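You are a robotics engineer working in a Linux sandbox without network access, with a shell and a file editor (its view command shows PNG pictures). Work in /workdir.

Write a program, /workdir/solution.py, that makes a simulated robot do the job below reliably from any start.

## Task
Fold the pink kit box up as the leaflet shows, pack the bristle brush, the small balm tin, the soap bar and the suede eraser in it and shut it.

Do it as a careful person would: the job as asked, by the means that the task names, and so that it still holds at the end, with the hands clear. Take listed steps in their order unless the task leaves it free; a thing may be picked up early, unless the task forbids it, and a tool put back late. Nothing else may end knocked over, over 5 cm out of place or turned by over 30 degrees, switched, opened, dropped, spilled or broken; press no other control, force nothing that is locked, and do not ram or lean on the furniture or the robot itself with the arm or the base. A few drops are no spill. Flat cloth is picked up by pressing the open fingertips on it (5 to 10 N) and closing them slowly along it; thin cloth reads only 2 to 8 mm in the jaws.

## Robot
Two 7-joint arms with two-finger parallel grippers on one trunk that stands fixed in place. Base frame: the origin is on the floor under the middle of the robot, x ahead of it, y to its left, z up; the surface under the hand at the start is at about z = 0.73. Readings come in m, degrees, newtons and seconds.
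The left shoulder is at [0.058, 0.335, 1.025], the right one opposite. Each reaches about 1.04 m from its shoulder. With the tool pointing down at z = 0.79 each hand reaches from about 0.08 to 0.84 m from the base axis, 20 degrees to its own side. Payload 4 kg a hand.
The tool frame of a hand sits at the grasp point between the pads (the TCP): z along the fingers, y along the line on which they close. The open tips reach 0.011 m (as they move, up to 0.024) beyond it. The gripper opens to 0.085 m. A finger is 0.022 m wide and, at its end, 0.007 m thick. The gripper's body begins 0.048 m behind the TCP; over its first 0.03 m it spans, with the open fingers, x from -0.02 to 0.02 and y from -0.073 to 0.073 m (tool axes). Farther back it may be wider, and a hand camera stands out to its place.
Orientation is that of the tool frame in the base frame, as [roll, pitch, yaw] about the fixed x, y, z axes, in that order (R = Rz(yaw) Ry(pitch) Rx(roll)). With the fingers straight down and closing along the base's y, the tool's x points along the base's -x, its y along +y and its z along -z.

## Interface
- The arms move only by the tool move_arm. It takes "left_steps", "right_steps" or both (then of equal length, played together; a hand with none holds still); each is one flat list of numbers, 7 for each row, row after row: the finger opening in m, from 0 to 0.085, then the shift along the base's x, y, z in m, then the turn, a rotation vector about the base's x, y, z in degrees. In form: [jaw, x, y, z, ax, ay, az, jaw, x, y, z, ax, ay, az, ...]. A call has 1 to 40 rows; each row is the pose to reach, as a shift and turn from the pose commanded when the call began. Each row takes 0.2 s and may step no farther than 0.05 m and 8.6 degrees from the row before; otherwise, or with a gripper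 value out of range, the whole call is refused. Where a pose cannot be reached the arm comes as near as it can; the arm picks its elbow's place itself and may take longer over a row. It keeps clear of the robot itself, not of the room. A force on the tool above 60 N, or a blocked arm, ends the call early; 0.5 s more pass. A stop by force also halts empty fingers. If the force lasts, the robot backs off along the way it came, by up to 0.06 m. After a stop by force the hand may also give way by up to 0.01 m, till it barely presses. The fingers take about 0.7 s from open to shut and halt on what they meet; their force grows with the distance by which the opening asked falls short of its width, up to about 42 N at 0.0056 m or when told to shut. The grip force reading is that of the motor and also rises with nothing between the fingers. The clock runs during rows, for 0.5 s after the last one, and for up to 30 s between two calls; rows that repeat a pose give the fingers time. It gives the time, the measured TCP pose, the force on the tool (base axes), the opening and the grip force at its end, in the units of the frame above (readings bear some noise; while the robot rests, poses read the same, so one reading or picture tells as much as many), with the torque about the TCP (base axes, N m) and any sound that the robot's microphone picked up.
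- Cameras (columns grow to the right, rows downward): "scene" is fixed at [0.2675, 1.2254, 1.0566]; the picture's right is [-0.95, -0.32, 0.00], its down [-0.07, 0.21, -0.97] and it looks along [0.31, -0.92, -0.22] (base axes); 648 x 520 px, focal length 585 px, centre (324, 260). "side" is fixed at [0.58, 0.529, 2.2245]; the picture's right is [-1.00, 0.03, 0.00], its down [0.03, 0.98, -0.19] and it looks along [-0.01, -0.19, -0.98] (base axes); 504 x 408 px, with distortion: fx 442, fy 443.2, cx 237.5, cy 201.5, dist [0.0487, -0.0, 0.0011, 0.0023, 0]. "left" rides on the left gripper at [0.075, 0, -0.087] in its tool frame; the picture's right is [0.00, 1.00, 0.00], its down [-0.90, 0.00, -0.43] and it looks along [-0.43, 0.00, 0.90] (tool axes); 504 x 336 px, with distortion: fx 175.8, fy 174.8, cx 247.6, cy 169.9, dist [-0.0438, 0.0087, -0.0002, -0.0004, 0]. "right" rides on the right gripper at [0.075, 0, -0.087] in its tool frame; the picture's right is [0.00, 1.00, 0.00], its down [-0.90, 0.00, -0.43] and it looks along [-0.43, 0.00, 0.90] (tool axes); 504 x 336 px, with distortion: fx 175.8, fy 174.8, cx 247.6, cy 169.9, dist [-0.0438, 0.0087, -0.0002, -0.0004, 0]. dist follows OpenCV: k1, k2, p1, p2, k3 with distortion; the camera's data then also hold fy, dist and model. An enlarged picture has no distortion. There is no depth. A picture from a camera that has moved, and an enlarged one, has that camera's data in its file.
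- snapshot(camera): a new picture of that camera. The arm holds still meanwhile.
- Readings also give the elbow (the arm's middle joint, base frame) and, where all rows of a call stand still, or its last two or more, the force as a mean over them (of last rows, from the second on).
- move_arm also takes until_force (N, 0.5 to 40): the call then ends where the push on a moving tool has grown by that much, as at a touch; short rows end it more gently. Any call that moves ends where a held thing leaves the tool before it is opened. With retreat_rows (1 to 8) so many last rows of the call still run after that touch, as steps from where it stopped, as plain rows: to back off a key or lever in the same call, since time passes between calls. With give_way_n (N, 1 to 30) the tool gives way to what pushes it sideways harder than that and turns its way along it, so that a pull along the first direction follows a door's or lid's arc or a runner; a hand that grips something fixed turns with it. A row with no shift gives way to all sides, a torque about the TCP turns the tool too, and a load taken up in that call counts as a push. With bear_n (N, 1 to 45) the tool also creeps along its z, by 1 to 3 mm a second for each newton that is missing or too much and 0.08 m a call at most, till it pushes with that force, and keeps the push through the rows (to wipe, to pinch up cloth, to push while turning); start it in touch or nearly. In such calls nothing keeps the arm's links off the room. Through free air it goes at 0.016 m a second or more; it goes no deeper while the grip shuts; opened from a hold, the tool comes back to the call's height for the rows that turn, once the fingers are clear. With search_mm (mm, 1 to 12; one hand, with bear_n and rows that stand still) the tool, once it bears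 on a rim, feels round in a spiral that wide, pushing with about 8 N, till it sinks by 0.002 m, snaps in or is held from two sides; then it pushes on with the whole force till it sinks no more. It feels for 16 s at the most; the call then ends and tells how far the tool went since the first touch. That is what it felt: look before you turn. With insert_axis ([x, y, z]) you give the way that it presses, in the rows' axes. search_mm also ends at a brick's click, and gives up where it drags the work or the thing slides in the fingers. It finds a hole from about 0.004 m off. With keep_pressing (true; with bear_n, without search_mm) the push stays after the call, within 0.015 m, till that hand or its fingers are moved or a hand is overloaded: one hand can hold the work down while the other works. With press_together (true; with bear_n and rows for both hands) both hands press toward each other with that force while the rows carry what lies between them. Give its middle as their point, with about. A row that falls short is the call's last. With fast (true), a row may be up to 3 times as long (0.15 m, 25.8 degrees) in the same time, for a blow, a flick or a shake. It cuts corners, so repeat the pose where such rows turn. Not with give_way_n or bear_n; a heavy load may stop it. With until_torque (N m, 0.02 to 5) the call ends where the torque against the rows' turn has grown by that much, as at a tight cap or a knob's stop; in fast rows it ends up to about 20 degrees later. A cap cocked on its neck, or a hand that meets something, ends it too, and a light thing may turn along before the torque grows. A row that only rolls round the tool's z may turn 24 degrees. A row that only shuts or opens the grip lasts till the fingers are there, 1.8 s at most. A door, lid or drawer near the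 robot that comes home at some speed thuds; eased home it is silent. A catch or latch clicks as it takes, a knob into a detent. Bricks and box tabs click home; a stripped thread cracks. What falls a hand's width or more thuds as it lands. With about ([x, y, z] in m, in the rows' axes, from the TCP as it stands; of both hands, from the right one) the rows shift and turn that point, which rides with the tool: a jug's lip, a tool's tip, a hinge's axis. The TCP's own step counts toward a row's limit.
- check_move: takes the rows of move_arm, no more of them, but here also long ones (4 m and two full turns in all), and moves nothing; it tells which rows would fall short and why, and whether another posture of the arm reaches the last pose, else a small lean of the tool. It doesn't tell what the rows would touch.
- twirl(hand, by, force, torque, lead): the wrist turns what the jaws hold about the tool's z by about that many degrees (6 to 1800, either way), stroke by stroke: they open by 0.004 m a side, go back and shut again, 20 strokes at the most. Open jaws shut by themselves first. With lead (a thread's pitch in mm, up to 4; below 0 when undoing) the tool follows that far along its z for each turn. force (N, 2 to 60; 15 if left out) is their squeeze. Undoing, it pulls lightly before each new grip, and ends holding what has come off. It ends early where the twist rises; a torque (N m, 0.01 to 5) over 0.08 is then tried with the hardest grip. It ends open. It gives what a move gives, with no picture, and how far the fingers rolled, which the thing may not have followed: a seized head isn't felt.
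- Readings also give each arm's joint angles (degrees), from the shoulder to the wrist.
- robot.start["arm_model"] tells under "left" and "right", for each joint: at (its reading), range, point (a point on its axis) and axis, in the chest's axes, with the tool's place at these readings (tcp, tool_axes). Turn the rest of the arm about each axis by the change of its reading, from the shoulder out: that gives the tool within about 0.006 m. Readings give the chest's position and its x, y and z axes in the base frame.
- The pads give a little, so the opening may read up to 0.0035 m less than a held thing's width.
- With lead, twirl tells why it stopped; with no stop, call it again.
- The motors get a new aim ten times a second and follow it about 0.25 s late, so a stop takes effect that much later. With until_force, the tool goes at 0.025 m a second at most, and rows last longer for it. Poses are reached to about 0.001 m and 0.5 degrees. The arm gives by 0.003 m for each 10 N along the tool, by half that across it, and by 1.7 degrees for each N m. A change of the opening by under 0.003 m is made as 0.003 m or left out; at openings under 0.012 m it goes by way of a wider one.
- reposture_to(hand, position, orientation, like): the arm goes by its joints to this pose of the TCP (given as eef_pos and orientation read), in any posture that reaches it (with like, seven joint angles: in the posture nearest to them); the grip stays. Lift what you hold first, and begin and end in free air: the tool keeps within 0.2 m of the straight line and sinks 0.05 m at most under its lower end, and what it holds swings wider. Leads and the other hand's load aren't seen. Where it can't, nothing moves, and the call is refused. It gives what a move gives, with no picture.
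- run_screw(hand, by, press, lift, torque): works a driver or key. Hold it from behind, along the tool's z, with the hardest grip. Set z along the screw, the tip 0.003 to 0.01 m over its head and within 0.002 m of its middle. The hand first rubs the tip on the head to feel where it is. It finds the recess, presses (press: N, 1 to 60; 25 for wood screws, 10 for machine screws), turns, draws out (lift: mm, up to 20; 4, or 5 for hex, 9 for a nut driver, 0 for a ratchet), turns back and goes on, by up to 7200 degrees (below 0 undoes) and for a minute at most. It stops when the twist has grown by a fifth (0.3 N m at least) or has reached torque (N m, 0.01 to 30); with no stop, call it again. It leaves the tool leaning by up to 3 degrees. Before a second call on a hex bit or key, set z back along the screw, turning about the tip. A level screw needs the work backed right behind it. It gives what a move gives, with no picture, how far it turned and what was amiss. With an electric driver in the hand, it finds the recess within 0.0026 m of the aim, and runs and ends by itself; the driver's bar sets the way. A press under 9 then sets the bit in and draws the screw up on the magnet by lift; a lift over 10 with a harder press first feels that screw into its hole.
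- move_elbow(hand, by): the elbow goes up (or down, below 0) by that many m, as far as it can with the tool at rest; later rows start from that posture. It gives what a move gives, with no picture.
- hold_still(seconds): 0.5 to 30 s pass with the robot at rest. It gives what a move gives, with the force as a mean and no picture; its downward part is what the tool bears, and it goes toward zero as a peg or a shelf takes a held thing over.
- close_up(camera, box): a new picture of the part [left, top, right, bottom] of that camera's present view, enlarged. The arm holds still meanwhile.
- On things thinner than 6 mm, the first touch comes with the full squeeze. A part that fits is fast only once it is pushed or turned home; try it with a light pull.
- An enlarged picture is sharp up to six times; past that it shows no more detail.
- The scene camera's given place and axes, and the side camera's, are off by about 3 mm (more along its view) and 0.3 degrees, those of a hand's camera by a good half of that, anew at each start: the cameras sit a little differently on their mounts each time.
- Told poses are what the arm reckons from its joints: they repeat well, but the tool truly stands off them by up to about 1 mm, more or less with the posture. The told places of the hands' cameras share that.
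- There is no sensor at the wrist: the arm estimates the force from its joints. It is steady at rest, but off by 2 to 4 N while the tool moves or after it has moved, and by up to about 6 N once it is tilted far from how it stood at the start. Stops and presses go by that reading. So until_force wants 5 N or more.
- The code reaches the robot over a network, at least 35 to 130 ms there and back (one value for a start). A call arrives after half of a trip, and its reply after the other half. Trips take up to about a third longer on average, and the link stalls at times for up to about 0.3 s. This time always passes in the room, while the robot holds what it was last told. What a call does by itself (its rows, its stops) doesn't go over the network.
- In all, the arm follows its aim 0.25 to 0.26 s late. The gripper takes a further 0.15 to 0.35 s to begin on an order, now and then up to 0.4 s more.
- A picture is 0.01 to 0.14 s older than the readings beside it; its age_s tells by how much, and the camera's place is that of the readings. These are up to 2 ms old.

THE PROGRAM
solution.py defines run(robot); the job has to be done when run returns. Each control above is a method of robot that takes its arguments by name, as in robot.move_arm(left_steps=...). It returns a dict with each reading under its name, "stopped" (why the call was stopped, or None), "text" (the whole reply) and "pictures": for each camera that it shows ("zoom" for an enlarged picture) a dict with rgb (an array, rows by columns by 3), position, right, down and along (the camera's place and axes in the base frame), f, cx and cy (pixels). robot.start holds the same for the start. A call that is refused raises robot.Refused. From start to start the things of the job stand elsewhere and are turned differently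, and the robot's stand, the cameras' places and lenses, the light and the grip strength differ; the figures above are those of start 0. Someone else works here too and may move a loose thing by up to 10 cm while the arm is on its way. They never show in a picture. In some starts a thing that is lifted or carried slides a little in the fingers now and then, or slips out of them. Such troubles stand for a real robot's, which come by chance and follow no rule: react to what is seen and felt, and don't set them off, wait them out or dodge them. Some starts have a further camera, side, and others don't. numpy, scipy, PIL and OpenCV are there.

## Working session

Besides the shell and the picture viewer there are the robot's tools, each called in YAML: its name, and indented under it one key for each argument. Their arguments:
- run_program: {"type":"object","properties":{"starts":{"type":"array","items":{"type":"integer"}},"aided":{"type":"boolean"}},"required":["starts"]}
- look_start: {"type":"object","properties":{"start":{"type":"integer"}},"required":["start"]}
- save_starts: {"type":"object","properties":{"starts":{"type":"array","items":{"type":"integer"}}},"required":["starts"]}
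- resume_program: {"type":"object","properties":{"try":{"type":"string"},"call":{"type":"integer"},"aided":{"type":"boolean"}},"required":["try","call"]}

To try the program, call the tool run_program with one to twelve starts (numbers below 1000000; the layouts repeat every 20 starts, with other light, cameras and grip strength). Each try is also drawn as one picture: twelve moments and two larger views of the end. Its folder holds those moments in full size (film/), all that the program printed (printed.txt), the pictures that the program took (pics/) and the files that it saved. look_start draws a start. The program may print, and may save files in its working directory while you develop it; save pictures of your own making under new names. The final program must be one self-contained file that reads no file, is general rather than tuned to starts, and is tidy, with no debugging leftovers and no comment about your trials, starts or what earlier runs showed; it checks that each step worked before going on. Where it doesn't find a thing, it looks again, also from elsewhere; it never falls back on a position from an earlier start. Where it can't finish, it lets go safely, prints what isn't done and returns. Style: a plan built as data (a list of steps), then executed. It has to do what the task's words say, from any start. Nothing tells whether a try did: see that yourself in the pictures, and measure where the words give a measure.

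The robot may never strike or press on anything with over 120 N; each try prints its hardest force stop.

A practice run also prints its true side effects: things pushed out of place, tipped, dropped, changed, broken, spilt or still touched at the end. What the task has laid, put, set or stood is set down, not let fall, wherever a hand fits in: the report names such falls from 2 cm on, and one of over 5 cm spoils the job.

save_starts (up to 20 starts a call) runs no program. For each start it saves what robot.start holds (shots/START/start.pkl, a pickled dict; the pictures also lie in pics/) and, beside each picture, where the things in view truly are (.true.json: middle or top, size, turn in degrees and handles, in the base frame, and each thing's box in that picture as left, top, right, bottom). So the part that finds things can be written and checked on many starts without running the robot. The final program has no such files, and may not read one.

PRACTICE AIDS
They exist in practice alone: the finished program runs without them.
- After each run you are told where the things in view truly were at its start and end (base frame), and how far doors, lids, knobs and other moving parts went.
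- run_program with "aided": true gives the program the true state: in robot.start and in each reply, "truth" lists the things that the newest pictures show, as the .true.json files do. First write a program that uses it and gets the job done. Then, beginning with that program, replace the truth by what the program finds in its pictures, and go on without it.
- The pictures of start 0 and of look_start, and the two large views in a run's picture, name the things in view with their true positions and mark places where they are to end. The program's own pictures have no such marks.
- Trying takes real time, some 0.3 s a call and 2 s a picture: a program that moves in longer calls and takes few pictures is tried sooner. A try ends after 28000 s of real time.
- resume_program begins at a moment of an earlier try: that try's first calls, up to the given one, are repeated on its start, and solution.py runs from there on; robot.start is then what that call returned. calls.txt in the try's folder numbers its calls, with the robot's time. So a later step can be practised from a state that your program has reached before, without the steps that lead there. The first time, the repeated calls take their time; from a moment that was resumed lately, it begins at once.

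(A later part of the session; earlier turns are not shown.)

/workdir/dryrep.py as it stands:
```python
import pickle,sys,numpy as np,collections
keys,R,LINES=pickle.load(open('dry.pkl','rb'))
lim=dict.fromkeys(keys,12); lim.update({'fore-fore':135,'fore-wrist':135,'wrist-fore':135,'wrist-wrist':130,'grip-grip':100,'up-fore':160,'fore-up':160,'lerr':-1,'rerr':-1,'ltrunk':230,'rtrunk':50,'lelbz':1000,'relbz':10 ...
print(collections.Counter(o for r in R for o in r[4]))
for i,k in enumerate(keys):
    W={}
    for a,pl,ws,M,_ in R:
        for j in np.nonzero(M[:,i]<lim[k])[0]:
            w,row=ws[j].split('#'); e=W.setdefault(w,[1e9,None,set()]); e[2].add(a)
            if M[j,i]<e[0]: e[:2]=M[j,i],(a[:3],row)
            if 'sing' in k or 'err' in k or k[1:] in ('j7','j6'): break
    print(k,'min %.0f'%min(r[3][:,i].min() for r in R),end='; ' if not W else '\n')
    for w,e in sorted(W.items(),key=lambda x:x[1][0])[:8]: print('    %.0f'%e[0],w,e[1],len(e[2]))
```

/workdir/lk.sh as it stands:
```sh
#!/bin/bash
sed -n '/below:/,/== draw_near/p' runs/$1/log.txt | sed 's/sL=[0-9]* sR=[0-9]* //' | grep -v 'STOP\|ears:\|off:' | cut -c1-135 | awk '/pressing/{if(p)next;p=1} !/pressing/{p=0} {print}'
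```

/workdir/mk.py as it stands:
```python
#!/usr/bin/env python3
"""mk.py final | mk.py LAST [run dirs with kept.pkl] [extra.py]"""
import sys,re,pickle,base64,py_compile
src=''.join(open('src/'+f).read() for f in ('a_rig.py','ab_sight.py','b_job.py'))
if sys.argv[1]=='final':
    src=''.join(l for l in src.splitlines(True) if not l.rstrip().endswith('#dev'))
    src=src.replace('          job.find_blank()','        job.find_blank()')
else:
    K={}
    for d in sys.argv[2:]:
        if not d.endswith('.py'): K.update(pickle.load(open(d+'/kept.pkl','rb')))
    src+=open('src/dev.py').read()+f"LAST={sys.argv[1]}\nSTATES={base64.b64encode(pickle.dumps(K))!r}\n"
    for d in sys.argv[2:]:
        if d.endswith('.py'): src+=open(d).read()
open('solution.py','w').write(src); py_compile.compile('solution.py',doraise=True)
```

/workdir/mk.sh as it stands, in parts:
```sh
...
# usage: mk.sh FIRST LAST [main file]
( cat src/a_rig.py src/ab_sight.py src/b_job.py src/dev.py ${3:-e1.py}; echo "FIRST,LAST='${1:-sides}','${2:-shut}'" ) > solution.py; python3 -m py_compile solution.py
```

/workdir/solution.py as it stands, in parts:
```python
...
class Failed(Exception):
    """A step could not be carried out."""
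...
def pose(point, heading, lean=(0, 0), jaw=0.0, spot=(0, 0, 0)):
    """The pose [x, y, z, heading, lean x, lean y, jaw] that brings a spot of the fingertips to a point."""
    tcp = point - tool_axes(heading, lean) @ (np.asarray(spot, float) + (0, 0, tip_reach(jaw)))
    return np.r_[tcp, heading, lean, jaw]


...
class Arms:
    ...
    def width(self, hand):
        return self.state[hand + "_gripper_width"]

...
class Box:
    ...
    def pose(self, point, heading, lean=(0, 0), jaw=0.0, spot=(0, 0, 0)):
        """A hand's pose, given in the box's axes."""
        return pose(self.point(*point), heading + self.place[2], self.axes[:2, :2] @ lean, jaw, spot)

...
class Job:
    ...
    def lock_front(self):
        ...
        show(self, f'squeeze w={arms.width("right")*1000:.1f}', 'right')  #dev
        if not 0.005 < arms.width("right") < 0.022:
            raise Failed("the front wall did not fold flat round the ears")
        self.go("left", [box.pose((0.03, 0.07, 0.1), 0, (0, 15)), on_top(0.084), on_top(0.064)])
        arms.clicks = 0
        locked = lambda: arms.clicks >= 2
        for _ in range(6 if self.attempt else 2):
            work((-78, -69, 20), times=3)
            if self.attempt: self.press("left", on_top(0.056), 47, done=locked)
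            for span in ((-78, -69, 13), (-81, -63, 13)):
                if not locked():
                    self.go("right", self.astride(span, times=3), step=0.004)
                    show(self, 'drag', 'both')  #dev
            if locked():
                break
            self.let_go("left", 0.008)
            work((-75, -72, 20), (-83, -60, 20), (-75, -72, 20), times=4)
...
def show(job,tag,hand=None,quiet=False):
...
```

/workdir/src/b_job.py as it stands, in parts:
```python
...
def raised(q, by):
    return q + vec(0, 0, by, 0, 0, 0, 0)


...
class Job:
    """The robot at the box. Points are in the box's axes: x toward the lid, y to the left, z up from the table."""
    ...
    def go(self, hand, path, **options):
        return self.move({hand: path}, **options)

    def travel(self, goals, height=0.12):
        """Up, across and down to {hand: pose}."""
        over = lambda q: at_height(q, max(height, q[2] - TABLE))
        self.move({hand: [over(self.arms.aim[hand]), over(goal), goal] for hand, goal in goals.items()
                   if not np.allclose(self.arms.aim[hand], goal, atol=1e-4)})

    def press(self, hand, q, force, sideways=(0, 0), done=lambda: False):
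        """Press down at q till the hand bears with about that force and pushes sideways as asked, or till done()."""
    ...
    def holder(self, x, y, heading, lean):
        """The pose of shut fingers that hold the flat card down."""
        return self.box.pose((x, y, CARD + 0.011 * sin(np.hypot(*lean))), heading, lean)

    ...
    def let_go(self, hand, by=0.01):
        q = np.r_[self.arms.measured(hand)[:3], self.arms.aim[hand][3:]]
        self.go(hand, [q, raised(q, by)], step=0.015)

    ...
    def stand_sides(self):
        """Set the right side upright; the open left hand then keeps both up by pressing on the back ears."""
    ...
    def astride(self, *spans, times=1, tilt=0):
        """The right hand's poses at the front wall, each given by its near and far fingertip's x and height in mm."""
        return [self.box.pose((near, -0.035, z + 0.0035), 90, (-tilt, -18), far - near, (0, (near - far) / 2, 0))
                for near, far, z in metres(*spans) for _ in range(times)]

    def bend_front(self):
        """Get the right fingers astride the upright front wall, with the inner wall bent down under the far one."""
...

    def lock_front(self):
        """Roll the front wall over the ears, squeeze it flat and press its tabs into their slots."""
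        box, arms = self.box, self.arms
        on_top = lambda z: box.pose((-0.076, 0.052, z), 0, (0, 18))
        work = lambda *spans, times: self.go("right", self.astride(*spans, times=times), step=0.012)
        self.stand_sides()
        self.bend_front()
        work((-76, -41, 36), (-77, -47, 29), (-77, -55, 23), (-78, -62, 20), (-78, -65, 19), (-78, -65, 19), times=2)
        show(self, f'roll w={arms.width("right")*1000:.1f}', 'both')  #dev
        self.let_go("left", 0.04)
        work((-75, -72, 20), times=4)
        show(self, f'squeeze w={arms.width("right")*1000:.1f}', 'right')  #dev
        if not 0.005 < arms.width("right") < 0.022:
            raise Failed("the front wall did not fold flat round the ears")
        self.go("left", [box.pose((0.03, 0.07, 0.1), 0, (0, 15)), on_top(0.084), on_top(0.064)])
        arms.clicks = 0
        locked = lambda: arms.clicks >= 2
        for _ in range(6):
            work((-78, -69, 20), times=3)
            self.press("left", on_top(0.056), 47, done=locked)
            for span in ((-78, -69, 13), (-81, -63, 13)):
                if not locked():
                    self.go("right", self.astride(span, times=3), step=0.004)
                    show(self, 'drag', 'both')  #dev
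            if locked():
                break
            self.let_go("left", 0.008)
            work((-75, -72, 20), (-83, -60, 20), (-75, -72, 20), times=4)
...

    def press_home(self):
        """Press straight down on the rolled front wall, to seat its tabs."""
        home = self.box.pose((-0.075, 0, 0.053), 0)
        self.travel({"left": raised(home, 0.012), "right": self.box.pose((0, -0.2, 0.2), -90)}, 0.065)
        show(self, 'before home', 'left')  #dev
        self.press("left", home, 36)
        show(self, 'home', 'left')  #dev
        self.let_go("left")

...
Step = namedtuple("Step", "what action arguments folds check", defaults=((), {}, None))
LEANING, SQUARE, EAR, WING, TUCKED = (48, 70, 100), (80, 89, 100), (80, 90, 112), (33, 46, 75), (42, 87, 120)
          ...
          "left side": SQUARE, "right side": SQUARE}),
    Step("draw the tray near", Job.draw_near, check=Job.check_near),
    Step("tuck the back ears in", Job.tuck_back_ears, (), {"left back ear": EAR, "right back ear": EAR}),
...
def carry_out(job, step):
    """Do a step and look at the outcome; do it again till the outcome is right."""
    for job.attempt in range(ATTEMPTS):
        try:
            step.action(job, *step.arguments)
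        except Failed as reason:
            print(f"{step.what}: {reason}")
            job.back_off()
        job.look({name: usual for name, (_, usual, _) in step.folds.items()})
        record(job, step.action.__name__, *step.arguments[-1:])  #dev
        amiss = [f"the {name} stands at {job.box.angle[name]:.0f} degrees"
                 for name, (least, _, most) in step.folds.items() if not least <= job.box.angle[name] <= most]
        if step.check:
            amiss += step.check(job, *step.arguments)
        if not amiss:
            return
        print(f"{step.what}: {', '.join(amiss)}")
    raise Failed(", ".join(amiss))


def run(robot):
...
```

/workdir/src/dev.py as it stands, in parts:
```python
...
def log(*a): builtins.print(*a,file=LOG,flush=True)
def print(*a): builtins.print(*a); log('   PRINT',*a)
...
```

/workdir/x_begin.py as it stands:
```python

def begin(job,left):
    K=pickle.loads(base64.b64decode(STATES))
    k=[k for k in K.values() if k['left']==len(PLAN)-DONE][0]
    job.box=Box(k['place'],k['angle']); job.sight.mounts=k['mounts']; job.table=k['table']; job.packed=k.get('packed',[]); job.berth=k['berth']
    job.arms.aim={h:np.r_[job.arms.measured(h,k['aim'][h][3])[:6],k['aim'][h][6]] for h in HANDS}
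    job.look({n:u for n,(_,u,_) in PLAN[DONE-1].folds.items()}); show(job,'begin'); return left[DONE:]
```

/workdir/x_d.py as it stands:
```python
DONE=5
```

resume_program:
  try: "103_start302"
  call: 110
  aided: true

```text
start 302: the program ran to its end; ended at 359 s after 64 calls; force stops 0; side effects: none; picture: runs/107_start302/film.png
truly, at the start (base frame, m): pink kit box middle [0.504, 0.211, 0.731], turned -94.0 degrees; bristle brush middle [0.555, -0.11, 0.749], turned -90.0 degrees; pink kit box inside top [0.505, 0.211, 0.733], turned -94.0 degrees; small balm tin middle [0.48, -0.045, 0.748], turned -90.0 degrees; soap bar middle [0.475, -0.138, 0.748], turned -86.0 degrees; suede eraser middle [0.402, -0.08, 0.747], turned -95.0 degrees; pink kit box front wall middle [0.403, 0.218, 0.731], turned to -0.0 degrees (shut 90.0, open 0.0); pink kit box back wall middle [0.605, 0.204, 0.731], turned to -0.0 degrees (shut 90.0, open 0.0); pink kit box left side middle [0.512, 0.327, 0.731], turned to 0.0 degrees (shut 90.0, open 0.0); pink kit box right side middle [0.495, 0.095, 0.731], turned to 0.0 degrees (shut 90.0, open 0.0); pink kit box wall top middle [0.375, 0.22, 0.731], turned to -0.0 degrees (shut 90.0, open 0.0); goods board middle [0.48, -0.09, 0.734], turned -90.0 degrees; pink kit box left front ear middle [0.41, 0.334, 0.731], turned to -0.0 degrees (shut 90.0, open 0.0); pink kit box inner wall middle [0.348, 0.222, 0.731], turned to 0.0 degrees (shut 90.0, open 0.0); pink kit box left back ear middle [0.613, 0.319, 0.731], turned to 0.0 degrees (shut 90.0, open 0.0); pink kit box right front ear middle [0.393, 0.103, 0.731], turned to -0.0 degrees (shut 90.0, open 0.0)
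truly, at the end (base frame, m): pink kit box middle [0.425, 0.225, 0.732], turned -99.0 degrees; bristle brush middle [0.555, -0.11, 0.749], turned -90.0 degrees; pink kit box inside top [0.427, 0.225, 0.733], turned -99.0 degrees; small balm tin middle [0.48, -0.045, 0.748], turned -90.0 degrees; soap bar middle [0.475, -0.138, 0.748], turned -86.0 degrees; suede eraser middle [0.402, -0.08, 0.747], turned -95.0 degrees; pink kit box right back ear middle [0.488, 0.15, 0.756], turned to 89.4 degrees (shut 90.0, open 0.0); pink kit box left back ear middle [0.508, 0.277, 0.756], turned to 87.5 degrees (shut 90.0, open 0.0); pink kit box right side middle [0.411, 0.134, 0.756], turned to 89.3 degrees (shut 90.0, open 0.0); pink kit box left side middle [0.439, 0.316, 0.756], turned to 89.3 degrees (shut 90.0, open 0.0); pink kit box wall top middle [0.352, 0.236, 0.781], turned to 89.4 degrees (shut 90.0, open 0.0); pink kit box left front ear middle [0.362, 0.298, 0.756], turned to 89.6 degrees (shut 90.0, open 0.0); pink kit box right front ear middle [0.343, 0.174, 0.756], turned to 89.6 degrees (shut 90.0, open 0.0); pink kit box back wall middle [0.525, 0.21, 0.732], turned to -0.0 degrees (shut 90.0, open 0.0); pink kit box inner wall middle [0.356, 0.235, 0.756], turned to 89.8 degrees (shut 90.0, open 0.0); pink kit box front wall middle [0.349, 0.236, 0.756], turned to 89.4 degrees (shut 90.0, open 0.0)
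truly, parts that move: pink kit box front wall turns from 90 (shut) to 0 (open) degrees: -0 at the start, -0 to 90.6 on the way, 89.4 at the end; pink kit box back wall turns from 90 (shut) to 0 (open) degrees: -0 at the start, -0.1 to 1.6 on the way, -0 at the end; pink kit box left side turns from 90 (shut) to 0 (open) degrees: 0 at the start, 0 to 92 on the way, 89.3 at the end; pink kit box right side turns from 90 (shut) to 0 (open) degrees: 0 at the start, 0 to 92 on the way, 89.3 at the end; pink kit box wall top turns from 90 (shut) to 0 (open) degrees: -0 at the start, -0 to 98.5 on the way, 89.4 at the end; pink kit box left front ear turns from 90 (shut) to 0 (open) degrees: -0 at the start, -0 to 90.4 on the way, 89.6 at the end; pink kit box inner wall turns from 90 (shut) to 0 (open) degrees: 0 at the start, 0 to 108.7 on the way, 89.8 at the end; pink kit box left back ear turns from 90 (shut) to 0 (open) degrees: 0 at the start, 0 to 88.9 on the way, 87.5 at the end
roll the front wall over the ears and lock it: its tabs did not click home
roll the front wall over the ears and lock it: the front wall stands at 51 degrees, the wall top stands at 43 degrees, the inner wall stands at 62 degrees, the left side stands at 74 degrees, the right side stands at 74 degrees
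```

```bash
cd /workdir && ./lk.sh 107_start302
```

```text
[9] below: fw=84 top=72 in=28 box 507,216,-3 |l z33 e2,0,4 F1,1,9 |r z51 e3,0,4 F2,-1,5
[10] upright: fw=89 top=73 in=29 box 508,216,-3 |l z34 e2,0,4 F1,1,9 |r z48 e1,0,4 F-1,-1,5
[11] roll w=18.4: fw=90 top=98 in=58 box 508,216,-3 |l z34 e2,0,4 F0,1,8 |r z30 e6,1,9 F5,-1,13
[14] squeeze w=17.2: fw=89 top=98 in=61 box 506,215,-4 |r z31 e4,2,8 F5,-1,10
[17] drag: fw=89 top=96 in=63 box 506,215,-4 |l z62 e-0,-0,-1 F1,2,1 |r z31 e4,2,15 F2,-5,22
[18] drag: fw=89 top=92 in=68 box 500,216,-5 |l z62 e-0,-0,-1 F0,2,0 |r z16 e-1,1,1 F0,1,2
[20] squeeze w=16.0: fw=89 top=80 in=88 box 502,216,-4 |r z23 e-1,1,1 F2,1,4
[22] drag: fw=89 top=78 in=90 box 502,216,-5 |l z69 e-0,-0,-1 F1,2,-1 |r z23 e-0,1,7 F-1,-4,14
[23] drag: fw=89 top=82 in=84 box 501,216,-5 |l z69 e-0,0,-1 F1,2,-1 |r z16 e-1,0,1 F-0,-1,5
[25] squeeze w=13.6: fw=89 top=72 in=100 box 502,217,-5 |r z23 e-1,1,1 F1,-0,0
[27] pulled: fw=85 top=64 in=63 box 461,217,-8 |r z38 e-1,0,0 F1,-1,-0
   PRINT roll the front wall over the ears and lock it: its tabs did not click home
[35] == lock_front  t=282 [461.7 217.8  -8.4] m0.97 fw=51/50 top=43/52 in=62/53 sL=74/74 sR=74/74 err [-0.9  0.2  0.1] J l33,81,21 r30,
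   PRINT roll the front wall over the ears and lock it: the front wall stands at 51 degrees, the wall top stands at 43 degrees, the inn
[41] below: fw=85 top=52 in=53 bw=2 box 463,219,-8 tilt 2 |l z34 e2,-1,5 F1,1,10 |r z53 e-1,-0,0 F-2,0,0
[42] upright: fw=88 top=60 in=58 box 463,219,-8 |l z34 e2,-1,5 F0,1,10 |r z44 e-1,-0,-0 F-2,-2,-1
[43] roll w=14.5: fw=89 top=76 in=94 box 463,219,-8 |l z34 e2,-0,5 F0,1,10 |r z24 e2,-0,3 F5,-0,5
[46] squeeze w=12.1: fw=90 top=70 in=104 box 462,219,-9 |r z24 e1,0,2 F0,0,5
   NOTE 49 heard: click, click
[49] pressing: fw=90 top=88 in=92 box 462,219,-9 |l z51 e1,0,12 F-3,3,32
[52] before home: fw=89 top=90 in=90 box 462,219,-9 |l z65 e0,0,-0 F0,1,-1
[54] home: fw=90 top=90 in=89 box 462,219,-9 |l z52 e2,-1,13 F-2,3,33
[58] == lock_front  t=344 [460.8 219.   -8.7] m0.98 fw=89/89 top=89/90 in=90/89 sL=89/89 sR=89/89 err [-1.  -0.   0.2] J l29,76,30 r32,
[64] == draw_near  t=359 [424.3 225.   -8.6] m0.98  err [-0.7  0.4  0.1] J l20,74,36 r58,152,5
```

```bash
cd /workdir && python3 - <<'EOF'
import glob,re
out=[]
for f in sorted(glob.glob('runs/0[7-9]*/log.txt')+glob.glob('runs/10*/log.txt')):
    L=[(m.group(1),[float(v) for v in m.group(2).split()]) for m in re.finditer(r'== (\w+) [^\[]*\[([^\]]*)\]',open(f).read())]
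    if not L or L[0][0]!='flat' or not any(n=='draw_near' for n,_ in L): continue
    berth=min(440,L[0][1][0]-78)
    n,p=min(L,key=lambda l:l[1][0])
    out.append((round(p[0]-berth),n,f.split('/')[1],round(max(abs(q[2]-L[0][1][2]) for _,q in L))))
out.sort(); print(len(out)); print(out[:14]); print(sorted(out,key=lambda o:-o[3])[:6])
EOF
```

```text
68
[(-9, 'shut_lid', '084_start151', 1), (-8, 'lower_lid', '090_start226', 1), (-7, 'lower_lid', '090_start223', 1), (-6, 'lower_lid', '081_start149', 2), (-6, 'lower_lid', '084_start155', 1), (-6, 'pack', '074_start129', 1), (-6, 'press_home', '076_start132', 9), (-6, 'shut_lid', '084_start154', 2), (-5, 'lower_lid', '081_start147', 2), (-5, 'shut_lid', '084_start145', 1), (-4, 'lower_lid', '082_start169', 2), (-4, 'lower_lid', '084_start158', 1), (-4, 'shut_lid', '093_start201', 1), (-3, 'lower_lid', '093_start6', 2)]
[(22, 'pack', '074_start134', 16), (78, 'raise_side', '076_start131', 15), (-6, 'press_home', '076_start132', 9), (10, 'pack', '074_start126', 9), (6, 'lower_lid', '076_start126', 8), (-2, 'draw_near', '107_start302', 5)]
```

```bash
cd /workdir && python3 - <<'EOF'
p='src/b_job.py'; s=open(p).read()
old=s[s.index("    def lock_front(self):"):s.index("    def press_home(self):")]
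new='''    def work_front(self, *spans, times):
        self.go("right", self.astride(*spans, times=times), step=0.012)

    def seat_tabs(self):
        """Press on the rolled front wall and squeeze it by turns. Tells whether both tabs were heard to click."""
        on_top = lambda z: self.box.pose((-0.076, 0.052, z), 0, (0, 18))
        self.go("left", [self.box.pose((0.03, 0.07, 0.1), 0, (0, 15)), on_top(0.084), on_top(0.064)])
        self.arms.clicks = 0
        locked = lambda: self.arms.clicks >= 2
        for _ in range(6):
            self.work_front((-78, -69, 20), times=3)
            self.press("left", on_top(0.056), 47, done=locked)
            for span in ((-78, -69, 13), (-81, -63, 13)):
                if not locked():
                    self.go("right", self.astride(span, times=3), step=0.004)
                    show(self, 'drag', 'both')  #dev
            if locked():
                break
            self.let_go("left", 0.008)
            self.work_front((-75, -72, 20), (-83, -60, 20), (-75, -72, 20), times=4)
            show(self, f'squeeze w={self.arms.width("right")*1000:.1f}', 'right')  #dev
        return locked()

    def pull_front(self):
        """Try the front wall with a light pull: if it only sticks, it comes open."""
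        hold = self.holder(0.025, 0.01, 0, (12, 18))
        self.let_go("left", 0.02)
        self.travel({"left": raised(hold, 0.008)}, 0.08)
        self.press("left", hold, 15)
        self.work_front((-90, -60, 25), (-125, -88, 35), times=3)
        show(self, 'pulled', 'both')  #dev

    def lock_front(self):
        """Roll the front wall over the ears, squeeze it flat and press its tabs into their slots."""
        self.stand_sides()
        self.bend_front()
        self.work_front((-76, -41, 36), (-77, -47, 29), (-77, -55, 23), (-78, -62, 20), *[(-78, -65, 19)] * 2, times=2)
        show(self, f'roll w={self.arms.width("right")*1000:.1f}', 'both')  #dev
        self.let_go("left", 0.04)
        self.work_front((-75, -72, 20), times=4)
        show(self, f'squeeze w={self.arms.width("right")*1000:.1f}', 'right')  #dev
        if not 0.005 < self.arms.width("right") < 0.022:
            raise Failed("the front wall did not fold flat round the ears")
        if not self.seat_tabs():
            self.pull_front()
            raise Failed("its tabs did not click home")
        self.go("right", self.astride((-86, -61, 22), (-105, -30, 30), times=3) + self.astride((-105, -30, 90))
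                + [self.box.pose((-0.075, -0.16, 0.12), 90, (0, -18))])
        self.let_go("left")
        self.press_home()

'''
s=s.replace(old,new)
s=s.replace('''    Step("draw the tray near", Job.draw_near, check=Job.check_near),''','''    Step("draw the tray near", Job.draw_near, (), {"front wall": SQUARE}, Job.check_near),''')
s=s.replace('''        print(f"{step.what}: {', '.join(amiss)}")
    raise Failed''','''        print(f"{step.what}: {', '.join(amiss)}")
        if job.box.place[0] < job.berth - 0.035:
            raise Failed("the box has slid too near the table's edge to try again")
    raise Failed''')
open(p,'w').write(s)
EOF
./mk.py 7 runs/104_start302 x_begin.py x_d.py; python3 - <<'EOF'
s=open('/workdir/solution.py').read()
a=s.replace("        for _ in range(6):\n            self.work_front((-78","        for _ in range(6 if self.attempt else 3):\n            self.work_front((-78")
b=a.replace("            self.press(\"left\", on_top(0.056), 47, done=locked)","            if self.attempt: self.press(\"left\", on_top(0.056), 47, done=locked)")
assert s!=a!=b
open('/workdir/solution.py','w').write(b)
EOF
```

```text
(no output)
```

resume_program:
  try: "103_start302"
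  call: 110
  aided: true

```text
start 302: the program ran to its end; ended at 303 s after 47 calls; force stops 0; side effects: none; picture: runs/108_start302/film.png
truly, at the start (base frame, m): pink kit box middle [0.504, 0.211, 0.731], turned -94.0 degrees; bristle brush middle [0.555, -0.11, 0.749], turned -90.0 degrees; pink kit box inside top [0.505, 0.211, 0.733], turned -94.0 degrees; small balm tin middle [0.48, -0.045, 0.748], turned -90.0 degrees; soap bar middle [0.475, -0.138, 0.748], turned -86.0 degrees; suede eraser middle [0.402, -0.08, 0.747], turned -95.0 degrees; pink kit box front wall middle [0.403, 0.218, 0.731], turned to -0.0 degrees (shut 90.0, open 0.0); pink kit box back wall middle [0.605, 0.204, 0.731], turned to -0.0 degrees (shut 90.0, open 0.0); pink kit box left side middle [0.512, 0.327, 0.731], turned to 0.0 degrees (shut 90.0, open 0.0); pink kit box right side middle [0.495, 0.095, 0.731], turned to 0.0 degrees (shut 90.0, open 0.0); pink kit box wall top middle [0.375, 0.22, 0.731], turned to -0.0 degrees (shut 90.0, open 0.0); goods board middle [0.48, -0.09, 0.734], turned -90.0 degrees; pink kit box left front ear middle [0.41, 0.334, 0.731], turned to -0.0 degrees (shut 90.0, open 0.0); pink kit box inner wall middle [0.348, 0.222, 0.731], turned to 0.0 degrees (shut 90.0, open 0.0); pink kit box left back ear middle [0.613, 0.319, 0.731], turned to 0.0 degrees (shut 90.0, open 0.0); pink kit box right front ear middle [0.393, 0.103, 0.731], turned to -0.0 degrees (shut 90.0, open 0.0)
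truly, at the end (base frame, m): pink kit box middle [0.425, 0.228, 0.732], turned -98.0 degrees; bristle brush middle [0.555, -0.11, 0.749], turned -90.0 degrees; pink kit box inside top [0.427, 0.228, 0.733], turned -98.0 degrees; small balm tin middle [0.48, -0.045, 0.748], turned -90.0 degrees; soap bar middle [0.475, -0.138, 0.748], turned -86.0 degrees; suede eraser middle [0.402, -0.08, 0.747], turned -95.0 degrees; pink kit box left back ear middle [0.507, 0.282, 0.757], turned to 88.3 degrees (shut 90.0, open 0.0); pink kit box right back ear middle [0.488, 0.154, 0.757], turned to 91.1 degrees (shut 90.0, open 0.0); pink kit box right side middle [0.413, 0.137, 0.756], turned to 88.5 degrees (shut 90.0, open 0.0); pink kit box left side middle [0.437, 0.319, 0.756], turned to 88.5 degrees (shut 90.0, open 0.0); pink kit box wall top middle [0.352, 0.238, 0.781], turned to 76.9 degrees (shut 90.0, open 0.0); pink kit box right front ear middle [0.344, 0.175, 0.757], turned to 89.6 degrees (shut 90.0, open 0.0); pink kit box left front ear middle [0.361, 0.3, 0.757], turned to 89.6 degrees (shut 90.0, open 0.0); pink kit box inner wall middle [0.356, 0.237, 0.758], turned to 102.1 degrees (shut 90.0, open 0.0); pink kit box back wall middle [0.525, 0.214, 0.732], turned to -0.0 degrees (shut 90.0, open 0.0); pink kit box front wall middle [0.349, 0.238, 0.756], turned to 89.6 degrees (shut 90.0, open 0.0)
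truly, parts that move: pink kit box front wall turns from 90 (shut) to 0 (open) degrees: -0 at the start, -0 to 90.4 on the way, 89.6 at the end; pink kit box back wall turns from 90 (shut) to 0 (open) degrees: -0 at the start, -0 to 1.2 on the way, -0 at the end; pink kit box left side turns from 90 (shut) to 0 (open) degrees: 0 at the start, 0 to 92 on the way, 88.5 at the end; pink kit box right side turns from 90 (shut) to 0 (open) degrees: 0 at the start, 0 to 92 on the way, 88.5 at the end; pink kit box wall top turns from 90 (shut) to 0 (open) degrees: -0 at the start, -0 to 98.4 on the way, 76.9 at the end; pink kit box left front ear turns from 90 (shut) to 0 (open) degrees: -0 at the start, -0 to 90.7 on the way, 89.6 at the end; pink kit box inner wall turns from 90 (shut) to 0 (open) degrees: 0 at the start, 0 to 108.7 on the way, 102.1 at the end; pink kit box left back ear turns from 90 (shut) to 0 (open) degrees: 0 at the start, 0 to 88.9 on the way, 88.3 at the end
roll the front wall over the ears and lock it: its tabs did not click home
```

```bash
cd /workdir && ./lk.sh 108_start302
```

```text
[9] below: fw=82 top=71 in=28 box 507,216,-3 |l z34 e2,0,5 F1,3,10 |r z50 e3,0,4 F2,-0,4
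[10] upright: fw=90 top=72 in=28 box 508,216,-3 |l z34 e2,0,5 F0,3,10 |r z49 e1,0,4 F-2,-0,6
[11] roll w=18.0: fw=90 top=98 in=58 box 508,216,-3 |l z34 e2,0,5 F1,3,10 |r z31 e6,1,9 F3,1,12
[14] squeeze w=17.7: fw=90 top=98 in=60 box 503,216,-4 |r z31 e2,2,8 F4,-1,11
[17] drag: fw=89 top=97 in=63 box 504,216,-4 |l z63 e-0,0,0 F1,2,2 |r z31 e2,3,15 F0,-4,23
[18] drag: fw=89 top=93 in=67 box 499,217,-5 |l z63 e-0,0,0 F1,2,1 |r z16 e-1,1,1 F1,1,3
[20] squeeze w=17.7: fw=89 top=82 in=84 box 499,217,-5 tilt 1 |r z23 e-1,1,1 F-0,1,3
[22] drag: fw=89 top=80 in=86 box 500,217,-5 |l z71 e0,0,0 F1,2,0 |r z20 e-1,1,5 F0,-1,8
[23] drag: fw=89 top=83 in=82 box 500,217,-5 |l z71 e1,0,0 F1,2,-0 |r z16 e-2,0,0 F1,-0,0
[25] squeeze w=12.8: fw=90 top=71 in=102 box 502,217,-5 |r z23 e-1,1,1 F-1,0,2
[27] drag: fw=89 top=71 in=103 box 503,218,-5 |l z80 e0,0,0 F0,2,0 |r z23 e-1,1,7 F-2,-4,12
[28] drag: fw=89 top=74 in=92 box 501,218,-5 |l z79 e0,0,0 F1,2,-1 |r z16 e-1,1,0 F2,0,2
[30] squeeze w=9.5: fw=90 top=71 in=109 box 504,219,-4 |r z22 e-1,1,-0 F1,0,-1
[36] pulled: fw=90 top=74 in=105 box 494,219,-6 |l z4 e-1,-1,7 F-5,3,16 |r z36 e6,-1,-1 F11,1,-4
   PRINT roll the front wall over the ears and lock it: its tabs did not click home
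[41] == lock_front  t=288 [483.1 220.1  -7.9] m0.98 fw=89/90 top=89/75 in=90/104 sL=89/88 sR=89/88 err [-0.9  0.4  0.2] J l34,79,21 r30
[47] == draw_near  t=303 [424.2 228.4  -7.7] m0.98 fw=89/90 err [-0.8  0.4 -0.1] J l19,73,31 r59,144,8
```

```bash
cd /workdir && ./mk.py 99 runs/104_start302 x_begin.py x_d.py
```

```text
(no output)
```

resume_program:
  try: "103_start302"
  call: 110
  aided: true

```text
start 302: the program ran to its end; ended at 702 s after 272 calls; force stops 0; side effects: none; picture: runs/109_start302/film.png
truly, at the start (base frame, m): pink kit box middle [0.504, 0.211, 0.731], turned -94.0 degrees; bristle brush middle [0.555, -0.11, 0.749], turned -90.0 degrees; pink kit box inside top [0.505, 0.211, 0.733], turned -94.0 degrees; small balm tin middle [0.48, -0.045, 0.748], turned -90.0 degrees; soap bar middle [0.475, -0.138, 0.748], turned -86.0 degrees; suede eraser middle [0.402, -0.08, 0.747], turned -95.0 degrees; pink kit box front wall middle [0.403, 0.218, 0.731], turned to -0.0 degrees (shut 90.0, open 0.0); pink kit box back wall middle [0.605, 0.204, 0.731], turned to -0.0 degrees (shut 90.0, open 0.0); pink kit box left side middle [0.512, 0.327, 0.731], turned to 0.0 degrees (shut 90.0, open 0.0); pink kit box right side middle [0.495, 0.095, 0.731], turned to 0.0 degrees (shut 90.0, open 0.0); pink kit box wall top middle [0.375, 0.22, 0.731], turned to -0.0 degrees (shut 90.0, open 0.0); goods board middle [0.48, -0.09, 0.734], turned -90.0 degrees; pink kit box left front ear middle [0.41, 0.334, 0.731], turned to -0.0 degrees (shut 90.0, open 0.0); pink kit box inner wall middle [0.348, 0.222, 0.731], turned to 0.0 degrees (shut 90.0, open 0.0); pink kit box left back ear middle [0.613, 0.319, 0.731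], turned to 0.0 degrees (shut 90.0, open 0.0); pink kit box right front ear middle [0.393, 0.103, 0.731], turned to -0.0 degrees (shut 90.0, open 0.0)
truly, at the end (base frame, m): pink kit box middle [0.423, 0.222, 0.731], turned -93.0 degrees; bristle brush middle [0.455, 0.255, 0.743], turned -93.0 degrees; small balm tin middle [0.4, 0.26, 0.742], turned -91.0 degrees; soap bar middle [0.399, 0.181, 0.742], turned -92.0 degrees; suede eraser middle [0.452, 0.174, 0.741], turned -93.0 degrees; pink kit box left lid wing middle [0.43, 0.309, 0.758], turned to 87.8 degrees (shut 90.0, open 0.0); pink kit box right lid wing middle [0.421, 0.134, 0.758], turned to 87.8 degrees (shut 90.0, open 0.0); pink kit box right back ear middle [0.493, 0.154, 0.756], turned to 89.7 degrees (shut 90.0, open 0.0); pink kit box left side middle [0.427, 0.313, 0.756], turned to 89.5 degrees (shut 90.0, open 0.0); pink kit box lid middle [0.427, 0.221, 0.777], turned to 92.4 degrees (shut 90.0, open 0.0); pink kit box right side middle [0.418, 0.13, 0.756], turned to 89.5 degrees (shut 90.0, open 0.0); pink kit box back wall middle [0.499, 0.218, 0.756], turned to 90.2 degrees (shut 90.0, open 0.0); pink kit box wall top middle [0.349, 0.225, 0.78], turned to 91.3 degrees (shut 90.0, open 0.0); pink kit box left front ear middle [0.352, 0.288, 0.756], turned to 89.6 degrees (shut 90.0, open 0.0); pink kit box right front ear middle [0.346, 0.163, 0.756], turned to 89.6 degrees (shut 90.0, open 0.0); pink kit box lid flap middle [0.357, 0.225, 0.754], turned to 90.6 degrees (shut 90.0, open 0.0)
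truly, parts that move: pink kit box front wall turns from 90 (shut) to 0 (open) degrees: -0 at the start, -0 to 90.6 on the way, 89.4 at the end; pink kit box back wall turns from 90 (shut) to 0 (open) degrees: -0 at the start, -3 to 90.5 on the way, 90.2 at the end; pink kit box left side turns from 90 (shut) to 0 (open) degrees: 0 at the start, 0 to 92 on the way, 89.5 at the end; pink kit box right side turns from 90 (shut) to 0 (open) degrees: 0 at the start, 0 to 92 on the way, 89.5 at the end; pink kit box wall top turns from 90 (shut) to 0 (open) degrees: -0 at the start, -0 to 98.1 on the way, 91.3 at the end; pink kit box left front ear turns from 90 (shut) to 0 (open) degrees: -0 at the start, -0 to 90.7 on the way, 89.6 at the end; pink kit box inner wall turns from 90 (shut) to 0 (open) degrees: 0 at the start, 0 to 105 on the way, 87.8 at the end; pink kit box left back ear turns from 90 (shut) to 0 (open) degrees: 0 at the start, 0 to 172 on the way, 89.7 at the end
The box is folded, packed and shut.
```

```bash
cd /workdir && ./lk.sh 109_start302 | grep -v drag; grep "==\|PRINT" runs/109_start302/log.txt | cut -c1-130 | tail -15; export OMP_NUM_THREADS=1; python3 dry.py 48 77 1 && python3 dryrep.py | tail -20
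```

```text
[9] below: fw=86 top=73 in=28 box 508,216,-3 |l z34 e2,-0,5 F0,1,10 |r z51 e4,-0,4 F1,-1,4
[10] upright: fw=89 top=74 in=28 box 508,216,-3 |l z34 e2,-0,5 F0,1,10 |r z49 e2,-0,4 F-2,-1,8
[11] roll w=19.6: fw=90 top=98 in=58 box 508,216,-3 |l z34 e2,-0,5 F0,2,10 |r z27 e7,-0,6 F6,-0,7
[14] squeeze w=18.4: fw=89 top=97 in=62 box 502,216,-4 |r z27 e1,2,5 F3,0,6
[17] pressing: fw=89 top=94 in=66 box 502,217,-5 |l z50 e0,-0,11 F-4,4,28
[23] squeeze w=16.3: fw=89 top=79 in=89 box 500,218,-5 tilt 1 |r z23 e-2,1,1 F-0,0,2
[25] pressing: fw=90 top=77 in=91 box 501,217,-5 |l z52 e0,-1,13 F-4,0,34
[31] squeeze w=13.3: fw=89 top=72 in=101 box 502,218,-5 |r z23 e-1,1,1 F-0,0,1
[33] pressing: fw=90 top=71 in=102 box 502,218,-5 |l z53 e0,-0,14 F-4,2,34
[39] squeeze w=9.5: fw=90 top=75 in=105 box 503,218,-4 |r z22 e-2,1,0 F1,1,0
   NOTE 41 heard: click, click
[41] pressing: fw=90 top=87 in=93 box 503,218,-4 |l z51 e1,0,12 F-3,2,30
[44] before home: fw=89 top=89 in=90 box 503,218,-4 |l z65 e0,0,0 F-0,1,-0
[47] home: fw=90 top=90 in=89 box 503,218,-4 |l z52 e5,-2,17 F0,0,34
[51] == lock_front  t=298 [502.  218.   -4.1] m0.98 fw=89/89 top=89/90 in=90/89 sL=89/89 sR=89/89 err [-1.   0.4  0.1] J l30,76,22 r30,
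[57] == draw_near  t=313 [423.5 223.6  -4. ] m0.98 fw=89/89 err [-0.9  0.2  0.1] J l17,72,21 r61,136,11
[57] == draw_near  t=313 [423.5 223.6  -4. ] m0.98 fw=89/89 err [-0.9  0.2  0.1] J l17,72,21 r61,136,11
[75] == tuck_back_ears  t=339 [423.5 222.8  -3.7] m0.98 beL=95/93 beR=95/95 err [-0.9  0.  -0. ] J l29,92,17 r43,141,19
[90] == lift_lid_edge  t=363 [423.9 223.2  -2.8] m0.98 flap=31/27 err [-0.7  0.2  0.1] J l64,74,20 r24,130,19
[105] == raise_back  t=389 [424.9 224.   -2.9] m0.98 bw=27/26 lid=14/15 flap=11/11 err [-0.8  0.4 -0. ] J l62,104,12 r5,130,19
[124] == fold_wing right t=420 [425.8 223.   -2.4] m0.98 bw=20/20 lid=10/10 wR=45/46 err [-0.6  0.3 -0.2] J l48,74,19 r62,129,15
[145] == fold_wing left t=453 [426.4 222.3  -2. ] m0.98 bw=19/19 lid=10/10 wL=46/46 err [-0.6 -0.  -0.1] J l48,89,13 r46,129,23
[161] == fold_flap  t=484 [426.2 222.4  -1.8] m0.98 bw=17/18 lid=12/10 flap=91/91 err [-0.8  0.1  0.1] J l62,74,18 r27,127,21
[174] == pack bristle brush t=510 [426.3 222.3  -1.8] m0.96  err [-0.7 -0.1  0.1] J l64,75,13 r44,145,17
[189] == pack small balm tin t=542 [426.2 222.5  -1.8] m0.94  err [-0.8  0.2  0.1] J l64,73,14 r39,125,18
[207] == pack soap bar t=575 [424.8 222.1  -2.2] m0.90  err [-0.6  0.1  0. ] J l64,73,15 r34,139,22
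[222] == pack suede eraser t=602 [424.8 222.   -2.1] m0.88  err [-0.6 -0.   0. ] J l65,72,16 r28,141,14
[245] == lower_lid  t=649 [421.1 221.4  -3.3] m0.97 bw=83/85 lid=66/65 wL=81/87 wR=78/87 err [-1.7 -0.2 -0.4] J l41,78,13 r12,130,
[265] == shut_lid  t=688 [421.5 222.   -3. ] m0.97 bw=88/90 lid=97/92 flap=91/91 err [-1.2  0.3 -0.1] J l32,78,27 r41,130,71
[272] == press_home  t=702 [422.6 221.9  -3. ] m0.97 fw=88/89 bw=90/90 lid=96/92 err [-0.   0.2 -0.2] J l24,78,28 r61,135,14
   PRINT The box is folded, packed and shut.
Counter({'The box is folded, packed and shut.': 48})
fore-fore min 130
    130 lock_front/stand_sides:745 ((9, 19, 10), '0') 2
    131 lock_front/stand_sides:744 ((9, 19, 10), '8') 2
fore-wrist min 130
    130 lock_front/stand_sides:745 ((9, 19, 10), '0') 2
    131 lock_front/stand_sides:744 ((9, 19, 10), '8') 2
wrist-fore min 143; wrist-wrist min 137; grip-grip min 102; up-fore min 166; fore-up min 263; lj1 min 104; lj2 min 48; lj3 min 98; lj4 min 4; lj5 min 113; lj6 min 19; lj7 min 15; lj6sing min 10; lj2sing min 0; lerr min -0; ltrunk min 289; lelbz min 1114; rj1 min 104; rj2 min 47; rj3 min 80; rj4 min 6; rj5 min 94; rj6 min 22; rj7 min 19; rj6sing min -14
    -3 raise_back/raise_back:874 ((6, 1065, 15), '8') 31
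    3 raise_back/raise_back:875 ((7, 1028, 1012), '0') 1
rj2sing min 6; rerr min -0; rtrunk min 136; relbz min 1109; 
```

```bash
cd /workdir && ./mk.py final && awk 'length>120' solution.py; wc -l solution.py; grep -n "#dev\|TRUTH\|truth\|show(\|record(\|log('" solution.py; cp solution.py v/solution_110.py
```

```text
1186 solution.py
```

run_program:
  starts: [310,311,312,313,314,315,316,317,318,319,320,322]

```text
start 310: the program ran to its end; ended at 635 s after 337 calls; force stops 0; side effects: none; picture: runs/110_start310/film.png
truly, at the start (base frame, m): pink kit box middle [0.466, 0.164, 0.731], turned -91.0 degrees; bristle brush middle [0.505, -0.16, 0.749], turned -90.0 degrees; pink kit box inside top [0.467, 0.164, 0.733], turned -91.0 degrees; small balm tin middle [0.43, -0.095, 0.748], turned -90.0 degrees; soap bar middle [0.425, -0.188, 0.748], turned -86.0 degrees; suede eraser middle [0.352, -0.13, 0.747], turned -95.0 degrees; pink kit box left side middle [0.468, 0.28, 0.731], turned to 0.0 degrees (shut 90.0, open 0.0); pink kit box back wall middle [0.567, 0.161, 0.731], turned to -0.0 degrees (shut 90.0, open 0.0); pink kit box left back ear middle [0.569, 0.277, 0.731], turned to 0.0 degrees (shut 90.0, open 0.0); pink kit box front wall middle [0.364, 0.166, 0.731], turned to -0.0 degrees (shut 90.0, open 0.0); pink kit box left front ear middle [0.366, 0.282, 0.731], turned to -0.0 degrees (shut 90.0, open 0.0); pink kit box right side middle [0.463, 0.047, 0.731], turned to 0.0 degrees (shut 90.0, open 0.0); pink kit box lid middle [0.663, 0.159, 0.731], turned to 0.0 degrees (shut 90.0, open 0.0); pink kit box wall top middle [0.337, 0.167, 0.731], turned to -0.0 degrees (shut 90.0, open 0.0); pink kit box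 right back ear middle [0.563, 0.045, 0.731], turned to 0.0 degrees (shut 90.0, open 0.0); pink kit box left lid wing middle [0.669, 0.264, 0.731], turned to 0.0 degrees (shut 90.0, open 0.0)
truly, at the end (base frame, m): pink kit box middle [0.387, 0.163, 0.731], turned -91.0 degrees; bristle brush middle [0.418, 0.197, 0.743], turned -91.0 degrees; pink kit box inside top [0.389, 0.163, 0.733], turned -91.0 degrees; small balm tin middle [0.364, 0.2, 0.742], turned -90.0 degrees; soap bar middle [0.366, 0.126, 0.742], turned -90.0 degrees; suede eraser middle [0.418, 0.116, 0.741], turned -91.0 degrees; pink kit box left lid wing middle [0.392, 0.251, 0.758], turned to 87.8 degrees (shut 90.0, open 0.0); pink kit box left back ear middle [0.462, 0.227, 0.756], turned to 89.6 degrees (shut 90.0, open 0.0); pink kit box right lid wing middle [0.389, 0.076, 0.758], turned to 87.8 degrees (shut 90.0, open 0.0); pink kit box right back ear middle [0.46, 0.098, 0.756], turned to 89.6 degrees (shut 90.0, open 0.0); pink kit box lid middle [0.393, 0.163, 0.777], turned to 92.9 degrees (shut 90.0, open 0.0); pink kit box left side middle [0.389, 0.255, 0.756], turned to 89.5 degrees (shut 90.0, open 0.0); pink kit box right side middle [0.386, 0.072, 0.756], turned to 89.5 degrees (shut 90.0, open 0.0); pink kit box back wall middle [0.464, 0.162, 0.756], turned to 89.7 degrees (shut 90.0, open 0.0); pink kit box wall top middle [0.314, 0.164, 0.781], turned to 86.0 degrees (shut 90.0, open 0.0); pink kit box left front ear middle [0.315, 0.227, 0.756], turned to 89.6 degrees (shut 90.0, open 0.0)
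truly, parts that move: pink kit box left side turns from 90 (shut) to 0 (open) degrees: 0 at the start, 0 to 136.8 on the way, 89.5 at the end; pink kit box back wall turns from 90 (shut) to 0 (open) degrees: -0 at the start, -2.6 to 90.6 on the way, 89.7 at the end; pink kit box left back ear turns from 90 (shut) to 0 (open) degrees: 0 at the start, -3.9 to 172 on the way, 89.6 at the end; pink kit box front wall turns from 90 (shut) to 0 (open) degrees: -0 at the start, -0.1 to 90.7 on the way, 89.4 at the end; pink kit box left front ear turns from 90 (shut) to 0 (open) degrees: -0 at the start, -3.9 to 171.7 on the way, 89.6 at the end; pink kit box right side turns from 90 (shut) to 0 (open) degrees: 0 at the start, 0 to 137.4 on the way, 89.5 at the end; pink kit box lid turns from 90 (shut) to 0 (open) degrees: 0 at the start, 0 to 92.9 on the way, 92.9 at the end; pink kit box wall top turns from 90 (shut) to 0 (open) degrees: -0 at the start, -0 to 87.5 on the way, 86 at the end
The box is folded, packed and shut.

start 311: the program ran to its end; ended at 643 s after 339 calls; force stops 0; side effects: none; picture: runs/110_start311/film.png
truly, at the start (base frame, m): pink kit box middle [0.435, 0.155, 0.731], turned -90.0 degrees; bristle brush middle [0.505, -0.16, 0.749], turned -90.0 degrees; pink kit box inside top [0.437, 0.155, 0.733], turned -90.0 degrees; small balm tin middle [0.43, -0.095, 0.748], turned -90.0 degrees; soap bar middle [0.425, -0.188, 0.748], turned -86.0 degrees; suede eraser middle [0.352, -0.13, 0.747], turned -95.0 degrees; pink kit box back wall middle [0.537, 0.155, 0.731], turned to -0.0 degrees (shut 90.0, open 0.0); pink kit box left back ear middle [0.536, 0.271, 0.731], turned to 0.0 degrees (shut 90.0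, open 0.0); pink kit box lid middle [0.633, 0.155, 0.731], turned to 0.0 degrees (shut 90.0, open 0.0); pink kit box left side middle [0.435, 0.271, 0.731], turned to 0.0 degrees (shut 90.0, open 0.0); pink kit box right back ear middle [0.536, 0.039, 0.731], turned to 0.0 degrees (shut 90.0, open 0.0); goods board middle [0.43, -0.14, 0.734], turned -90.0 degrees; pink kit box left lid wing middle [0.636, 0.261, 0.731], turned to 0.0 degrees (shut 90.0, open 0.0); pink kit box right side middle [0.435, 0.039, 0.731], turned to 0.0 degrees (shut 90.0, open 0.0); pink kit box right lid wing middle [0.636, 0.049, 0.731], turned to 0.0 degrees (shut 90.0, open 0.0); pink kit box front wall middle [0.334, 0.155, 0.731], turned to -0.0 degrees (shut 90.0, open 0.0)
truly, at the end (base frame, m): pink kit box middle [0.354, 0.152, 0.731], turned -90.0 degrees; bristle brush middle [0.385, 0.185, 0.743], turned -91.0 degrees; pink kit box inside top [0.356, 0.152, 0.733], turned -90.0 degrees; small balm tin middle [0.331, 0.189, 0.742], turned -91.0 degrees; soap bar middle [0.332, 0.114, 0.742], turned -90.0 degrees; suede eraser middle [0.386, 0.106, 0.741], turned -91.0 degrees; pink kit box left lid wing middle [0.358, 0.24, 0.758], turned to 87.8 degrees (shut 90.0, open 0.0); pink kit box right lid wing middle [0.356, 0.065, 0.758], turned to 87.8 degrees (shut 90.0, open 0.0); pink kit box left back ear middle [0.428, 0.216, 0.756], turned to 89.8 degrees (shut 90.0, open 0.0); pink kit box right back ear middle [0.427, 0.088, 0.756], turned to 89.8 degrees (shut 90.0, open 0.0); pink kit box left side middle [0.355, 0.244, 0.756], turned to 89.5 degrees (shut 90.0, open 0.0); pink kit box right side middle [0.354, 0.061, 0.756], turned to 89.5 degrees (shut 90.0,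 open 0.0); pink kit box lid middle [0.359, 0.152, 0.777], turned to 92.3 degrees (shut 90.0, open 0.0); pink kit box back wall middle [0.431, 0.152, 0.756], turned to 90.3 degrees (shut 90.0, open 0.0); pink kit box wall top middle [0.281, 0.153, 0.781], turned to 86.4 degrees (shut 90.0, open 0.0); pink kit box left front ear middle [0.282, 0.216, 0.756], turned to 89.6 degrees (shut 90.0, open 0.0)
truly, parts that move: pink kit box back wall turns from 90 (shut) to 0 (open) degrees: -0 at the start, -1.7 to 90.6 on the way, 90.3 at the end; pink kit box left back ear turns from 90 (shut) to 0 (open) degrees: 0 at the start, -4.7 to 172 on the way, 89.8 at the end; pink kit box lid turns from 90 (shut) to 0 (open) degrees: 0 at the start, 0 to 92.3 on the way, 92.3 at the end; pink kit box left side turns from 90 (shut) to 0 (open) degrees: 0 at the start, 0 to 137.2 on the way, 89.5 at the end; pink kit box right back ear turns from 90 (shut) to 0 (open) degrees: 0 at the start, -5.7 to 172 on the way, 89.8 at the end; pink kit box left lid wing turns from 90 (shut) to 0 (open) degrees: 0 at the start, 0 to 94.2 on the way, 87.8 at the end; pink kit box right side turns from 90 (shut) to 0 (open) degrees: 0 at the start, 0 to 137.8 on the way, 89.5 at the end; pink kit box right lid wing turns from 90 (shut) to 0 (open) degrees: 0 at the start, 0 to 95.5 on the way, 87.8 at the end
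The box is folded, packed and shut.

start 312: the program ran to its end; ended at 648 s after 338 calls; force stops 0; side effects: none; picture: runs/110_start312/film.png
truly, at the start (base frame, m): pink kit box middle [0.498, 0.112, 0.731], turned -93.0 degrees; bristle brush middle [0.555, -0.21, 0.749], turned -90.0 degrees; pink kit box inside top [0.499, 0.112, 0.733], turned -93.0 degrees; small balm tin middle [0.48, -0.145, 0.748], turned -90.0 degrees; soap bar middle [0.475, -0.238, 0.748], turned -86.0 degrees; suede eraser middle [0.402, -0.18, 0.747], turned -95.0 degrees; pink kit box back wall middle [0.599, 0.106, 0.731], turned to -0.0 degrees (shut 90.0, open 0.0); pink kit box left side middle [0.504, 0.228, 0.731], turned to 0.0 degrees (shut 90.0, open 0.0); pink kit box left back ear middle [0.605, 0.222, 0.731], turned to 0.0 degrees (shut 90.0, open 0.0); pink kit box front wall middle [0.397, 0.117, 0.731], turned to -0.0 degrees (shut 90.0, open 0.0); pink kit box right side middle [0.492, -0.004, 0.731], turned to 0.0 degrees (shut 90.0, open 0.0); pink kit box right back ear middle [0.592, -0.009, 0.731], turned to 0.0 degrees (shut 90.0, open 0.0); pink kit box wall top middle [0.369, 0.119, 0.731], turned to -0.0 degrees (shut 90.0, open 0.0); pink kit box left front ear middle [0.402, 0.233, 0.731], turned to -0.0 degrees (shut 90.0, open 0.0); pink kit box lid middle [0.695, 0.101, 0.731], turned to 0.0 degrees (shut 90.0, open 0.0); pink kit box right front ear middle [0.389, 0.001, 0.731], turned to -0.0 degrees (shut 90.0, open 0.0)
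truly, at the end (base frame, m): pink kit box middle [0.415, 0.113, 0.731], turned -93.0 degrees; bristle brush middle [0.447, 0.146, 0.743], turned -93.0 degrees; pink kit box inside top [0.416, 0.113, 0.733], turned -93.0 degrees; small balm tin middle [0.392, 0.152, 0.742], turned -91.0 degrees; soap bar middle [0.392, 0.076, 0.742], turned -93.0 degrees; suede eraser middle [0.444, 0.057, 0.741], turned -93.0 degrees; pink kit box left lid wing middle [0.421, 0.201, 0.758], turned to 87.8 degrees (shut 90.0, open 0.0); pink kit box left back ear middle [0.49, 0.174, 0.756], turned to 91.7 degrees (shut 90.0, open 0.0); pink kit box right lid wing middle [0.413, 0.026, 0.758], turned to 87.8 degrees (shut 90.0, open 0.0); pink kit box right back ear middle [0.484, 0.045, 0.756], turned to 91.7 degrees (shut 90.0, open 0.0); pink kit box left side middle [0.419, 0.205, 0.756], turned to 89.6 degrees (shut 90.0, open 0.0); pink kit box lid middle [0.419, 0.113, 0.777], turned to 92.3 degrees (shut 90.0, open 0.0); pink kit box right side middle [0.41, 0.022, 0.756], turned to 89.6 degrees (shut 90.0, open 0.0); pink kit box back wall middle [0.491, 0.109, 0.756], turned to 90.3 degrees (shut 90.0, open 0.0); pink kit box wall top middle [0.341, 0.117, 0.781], turned to 86.0 degrees (shut 90.0, open 0.0); pink kit box left front ear middle [0.344, 0.179, 0.756], turned to 89.6 degrees (shut 90.0, open 0.0)
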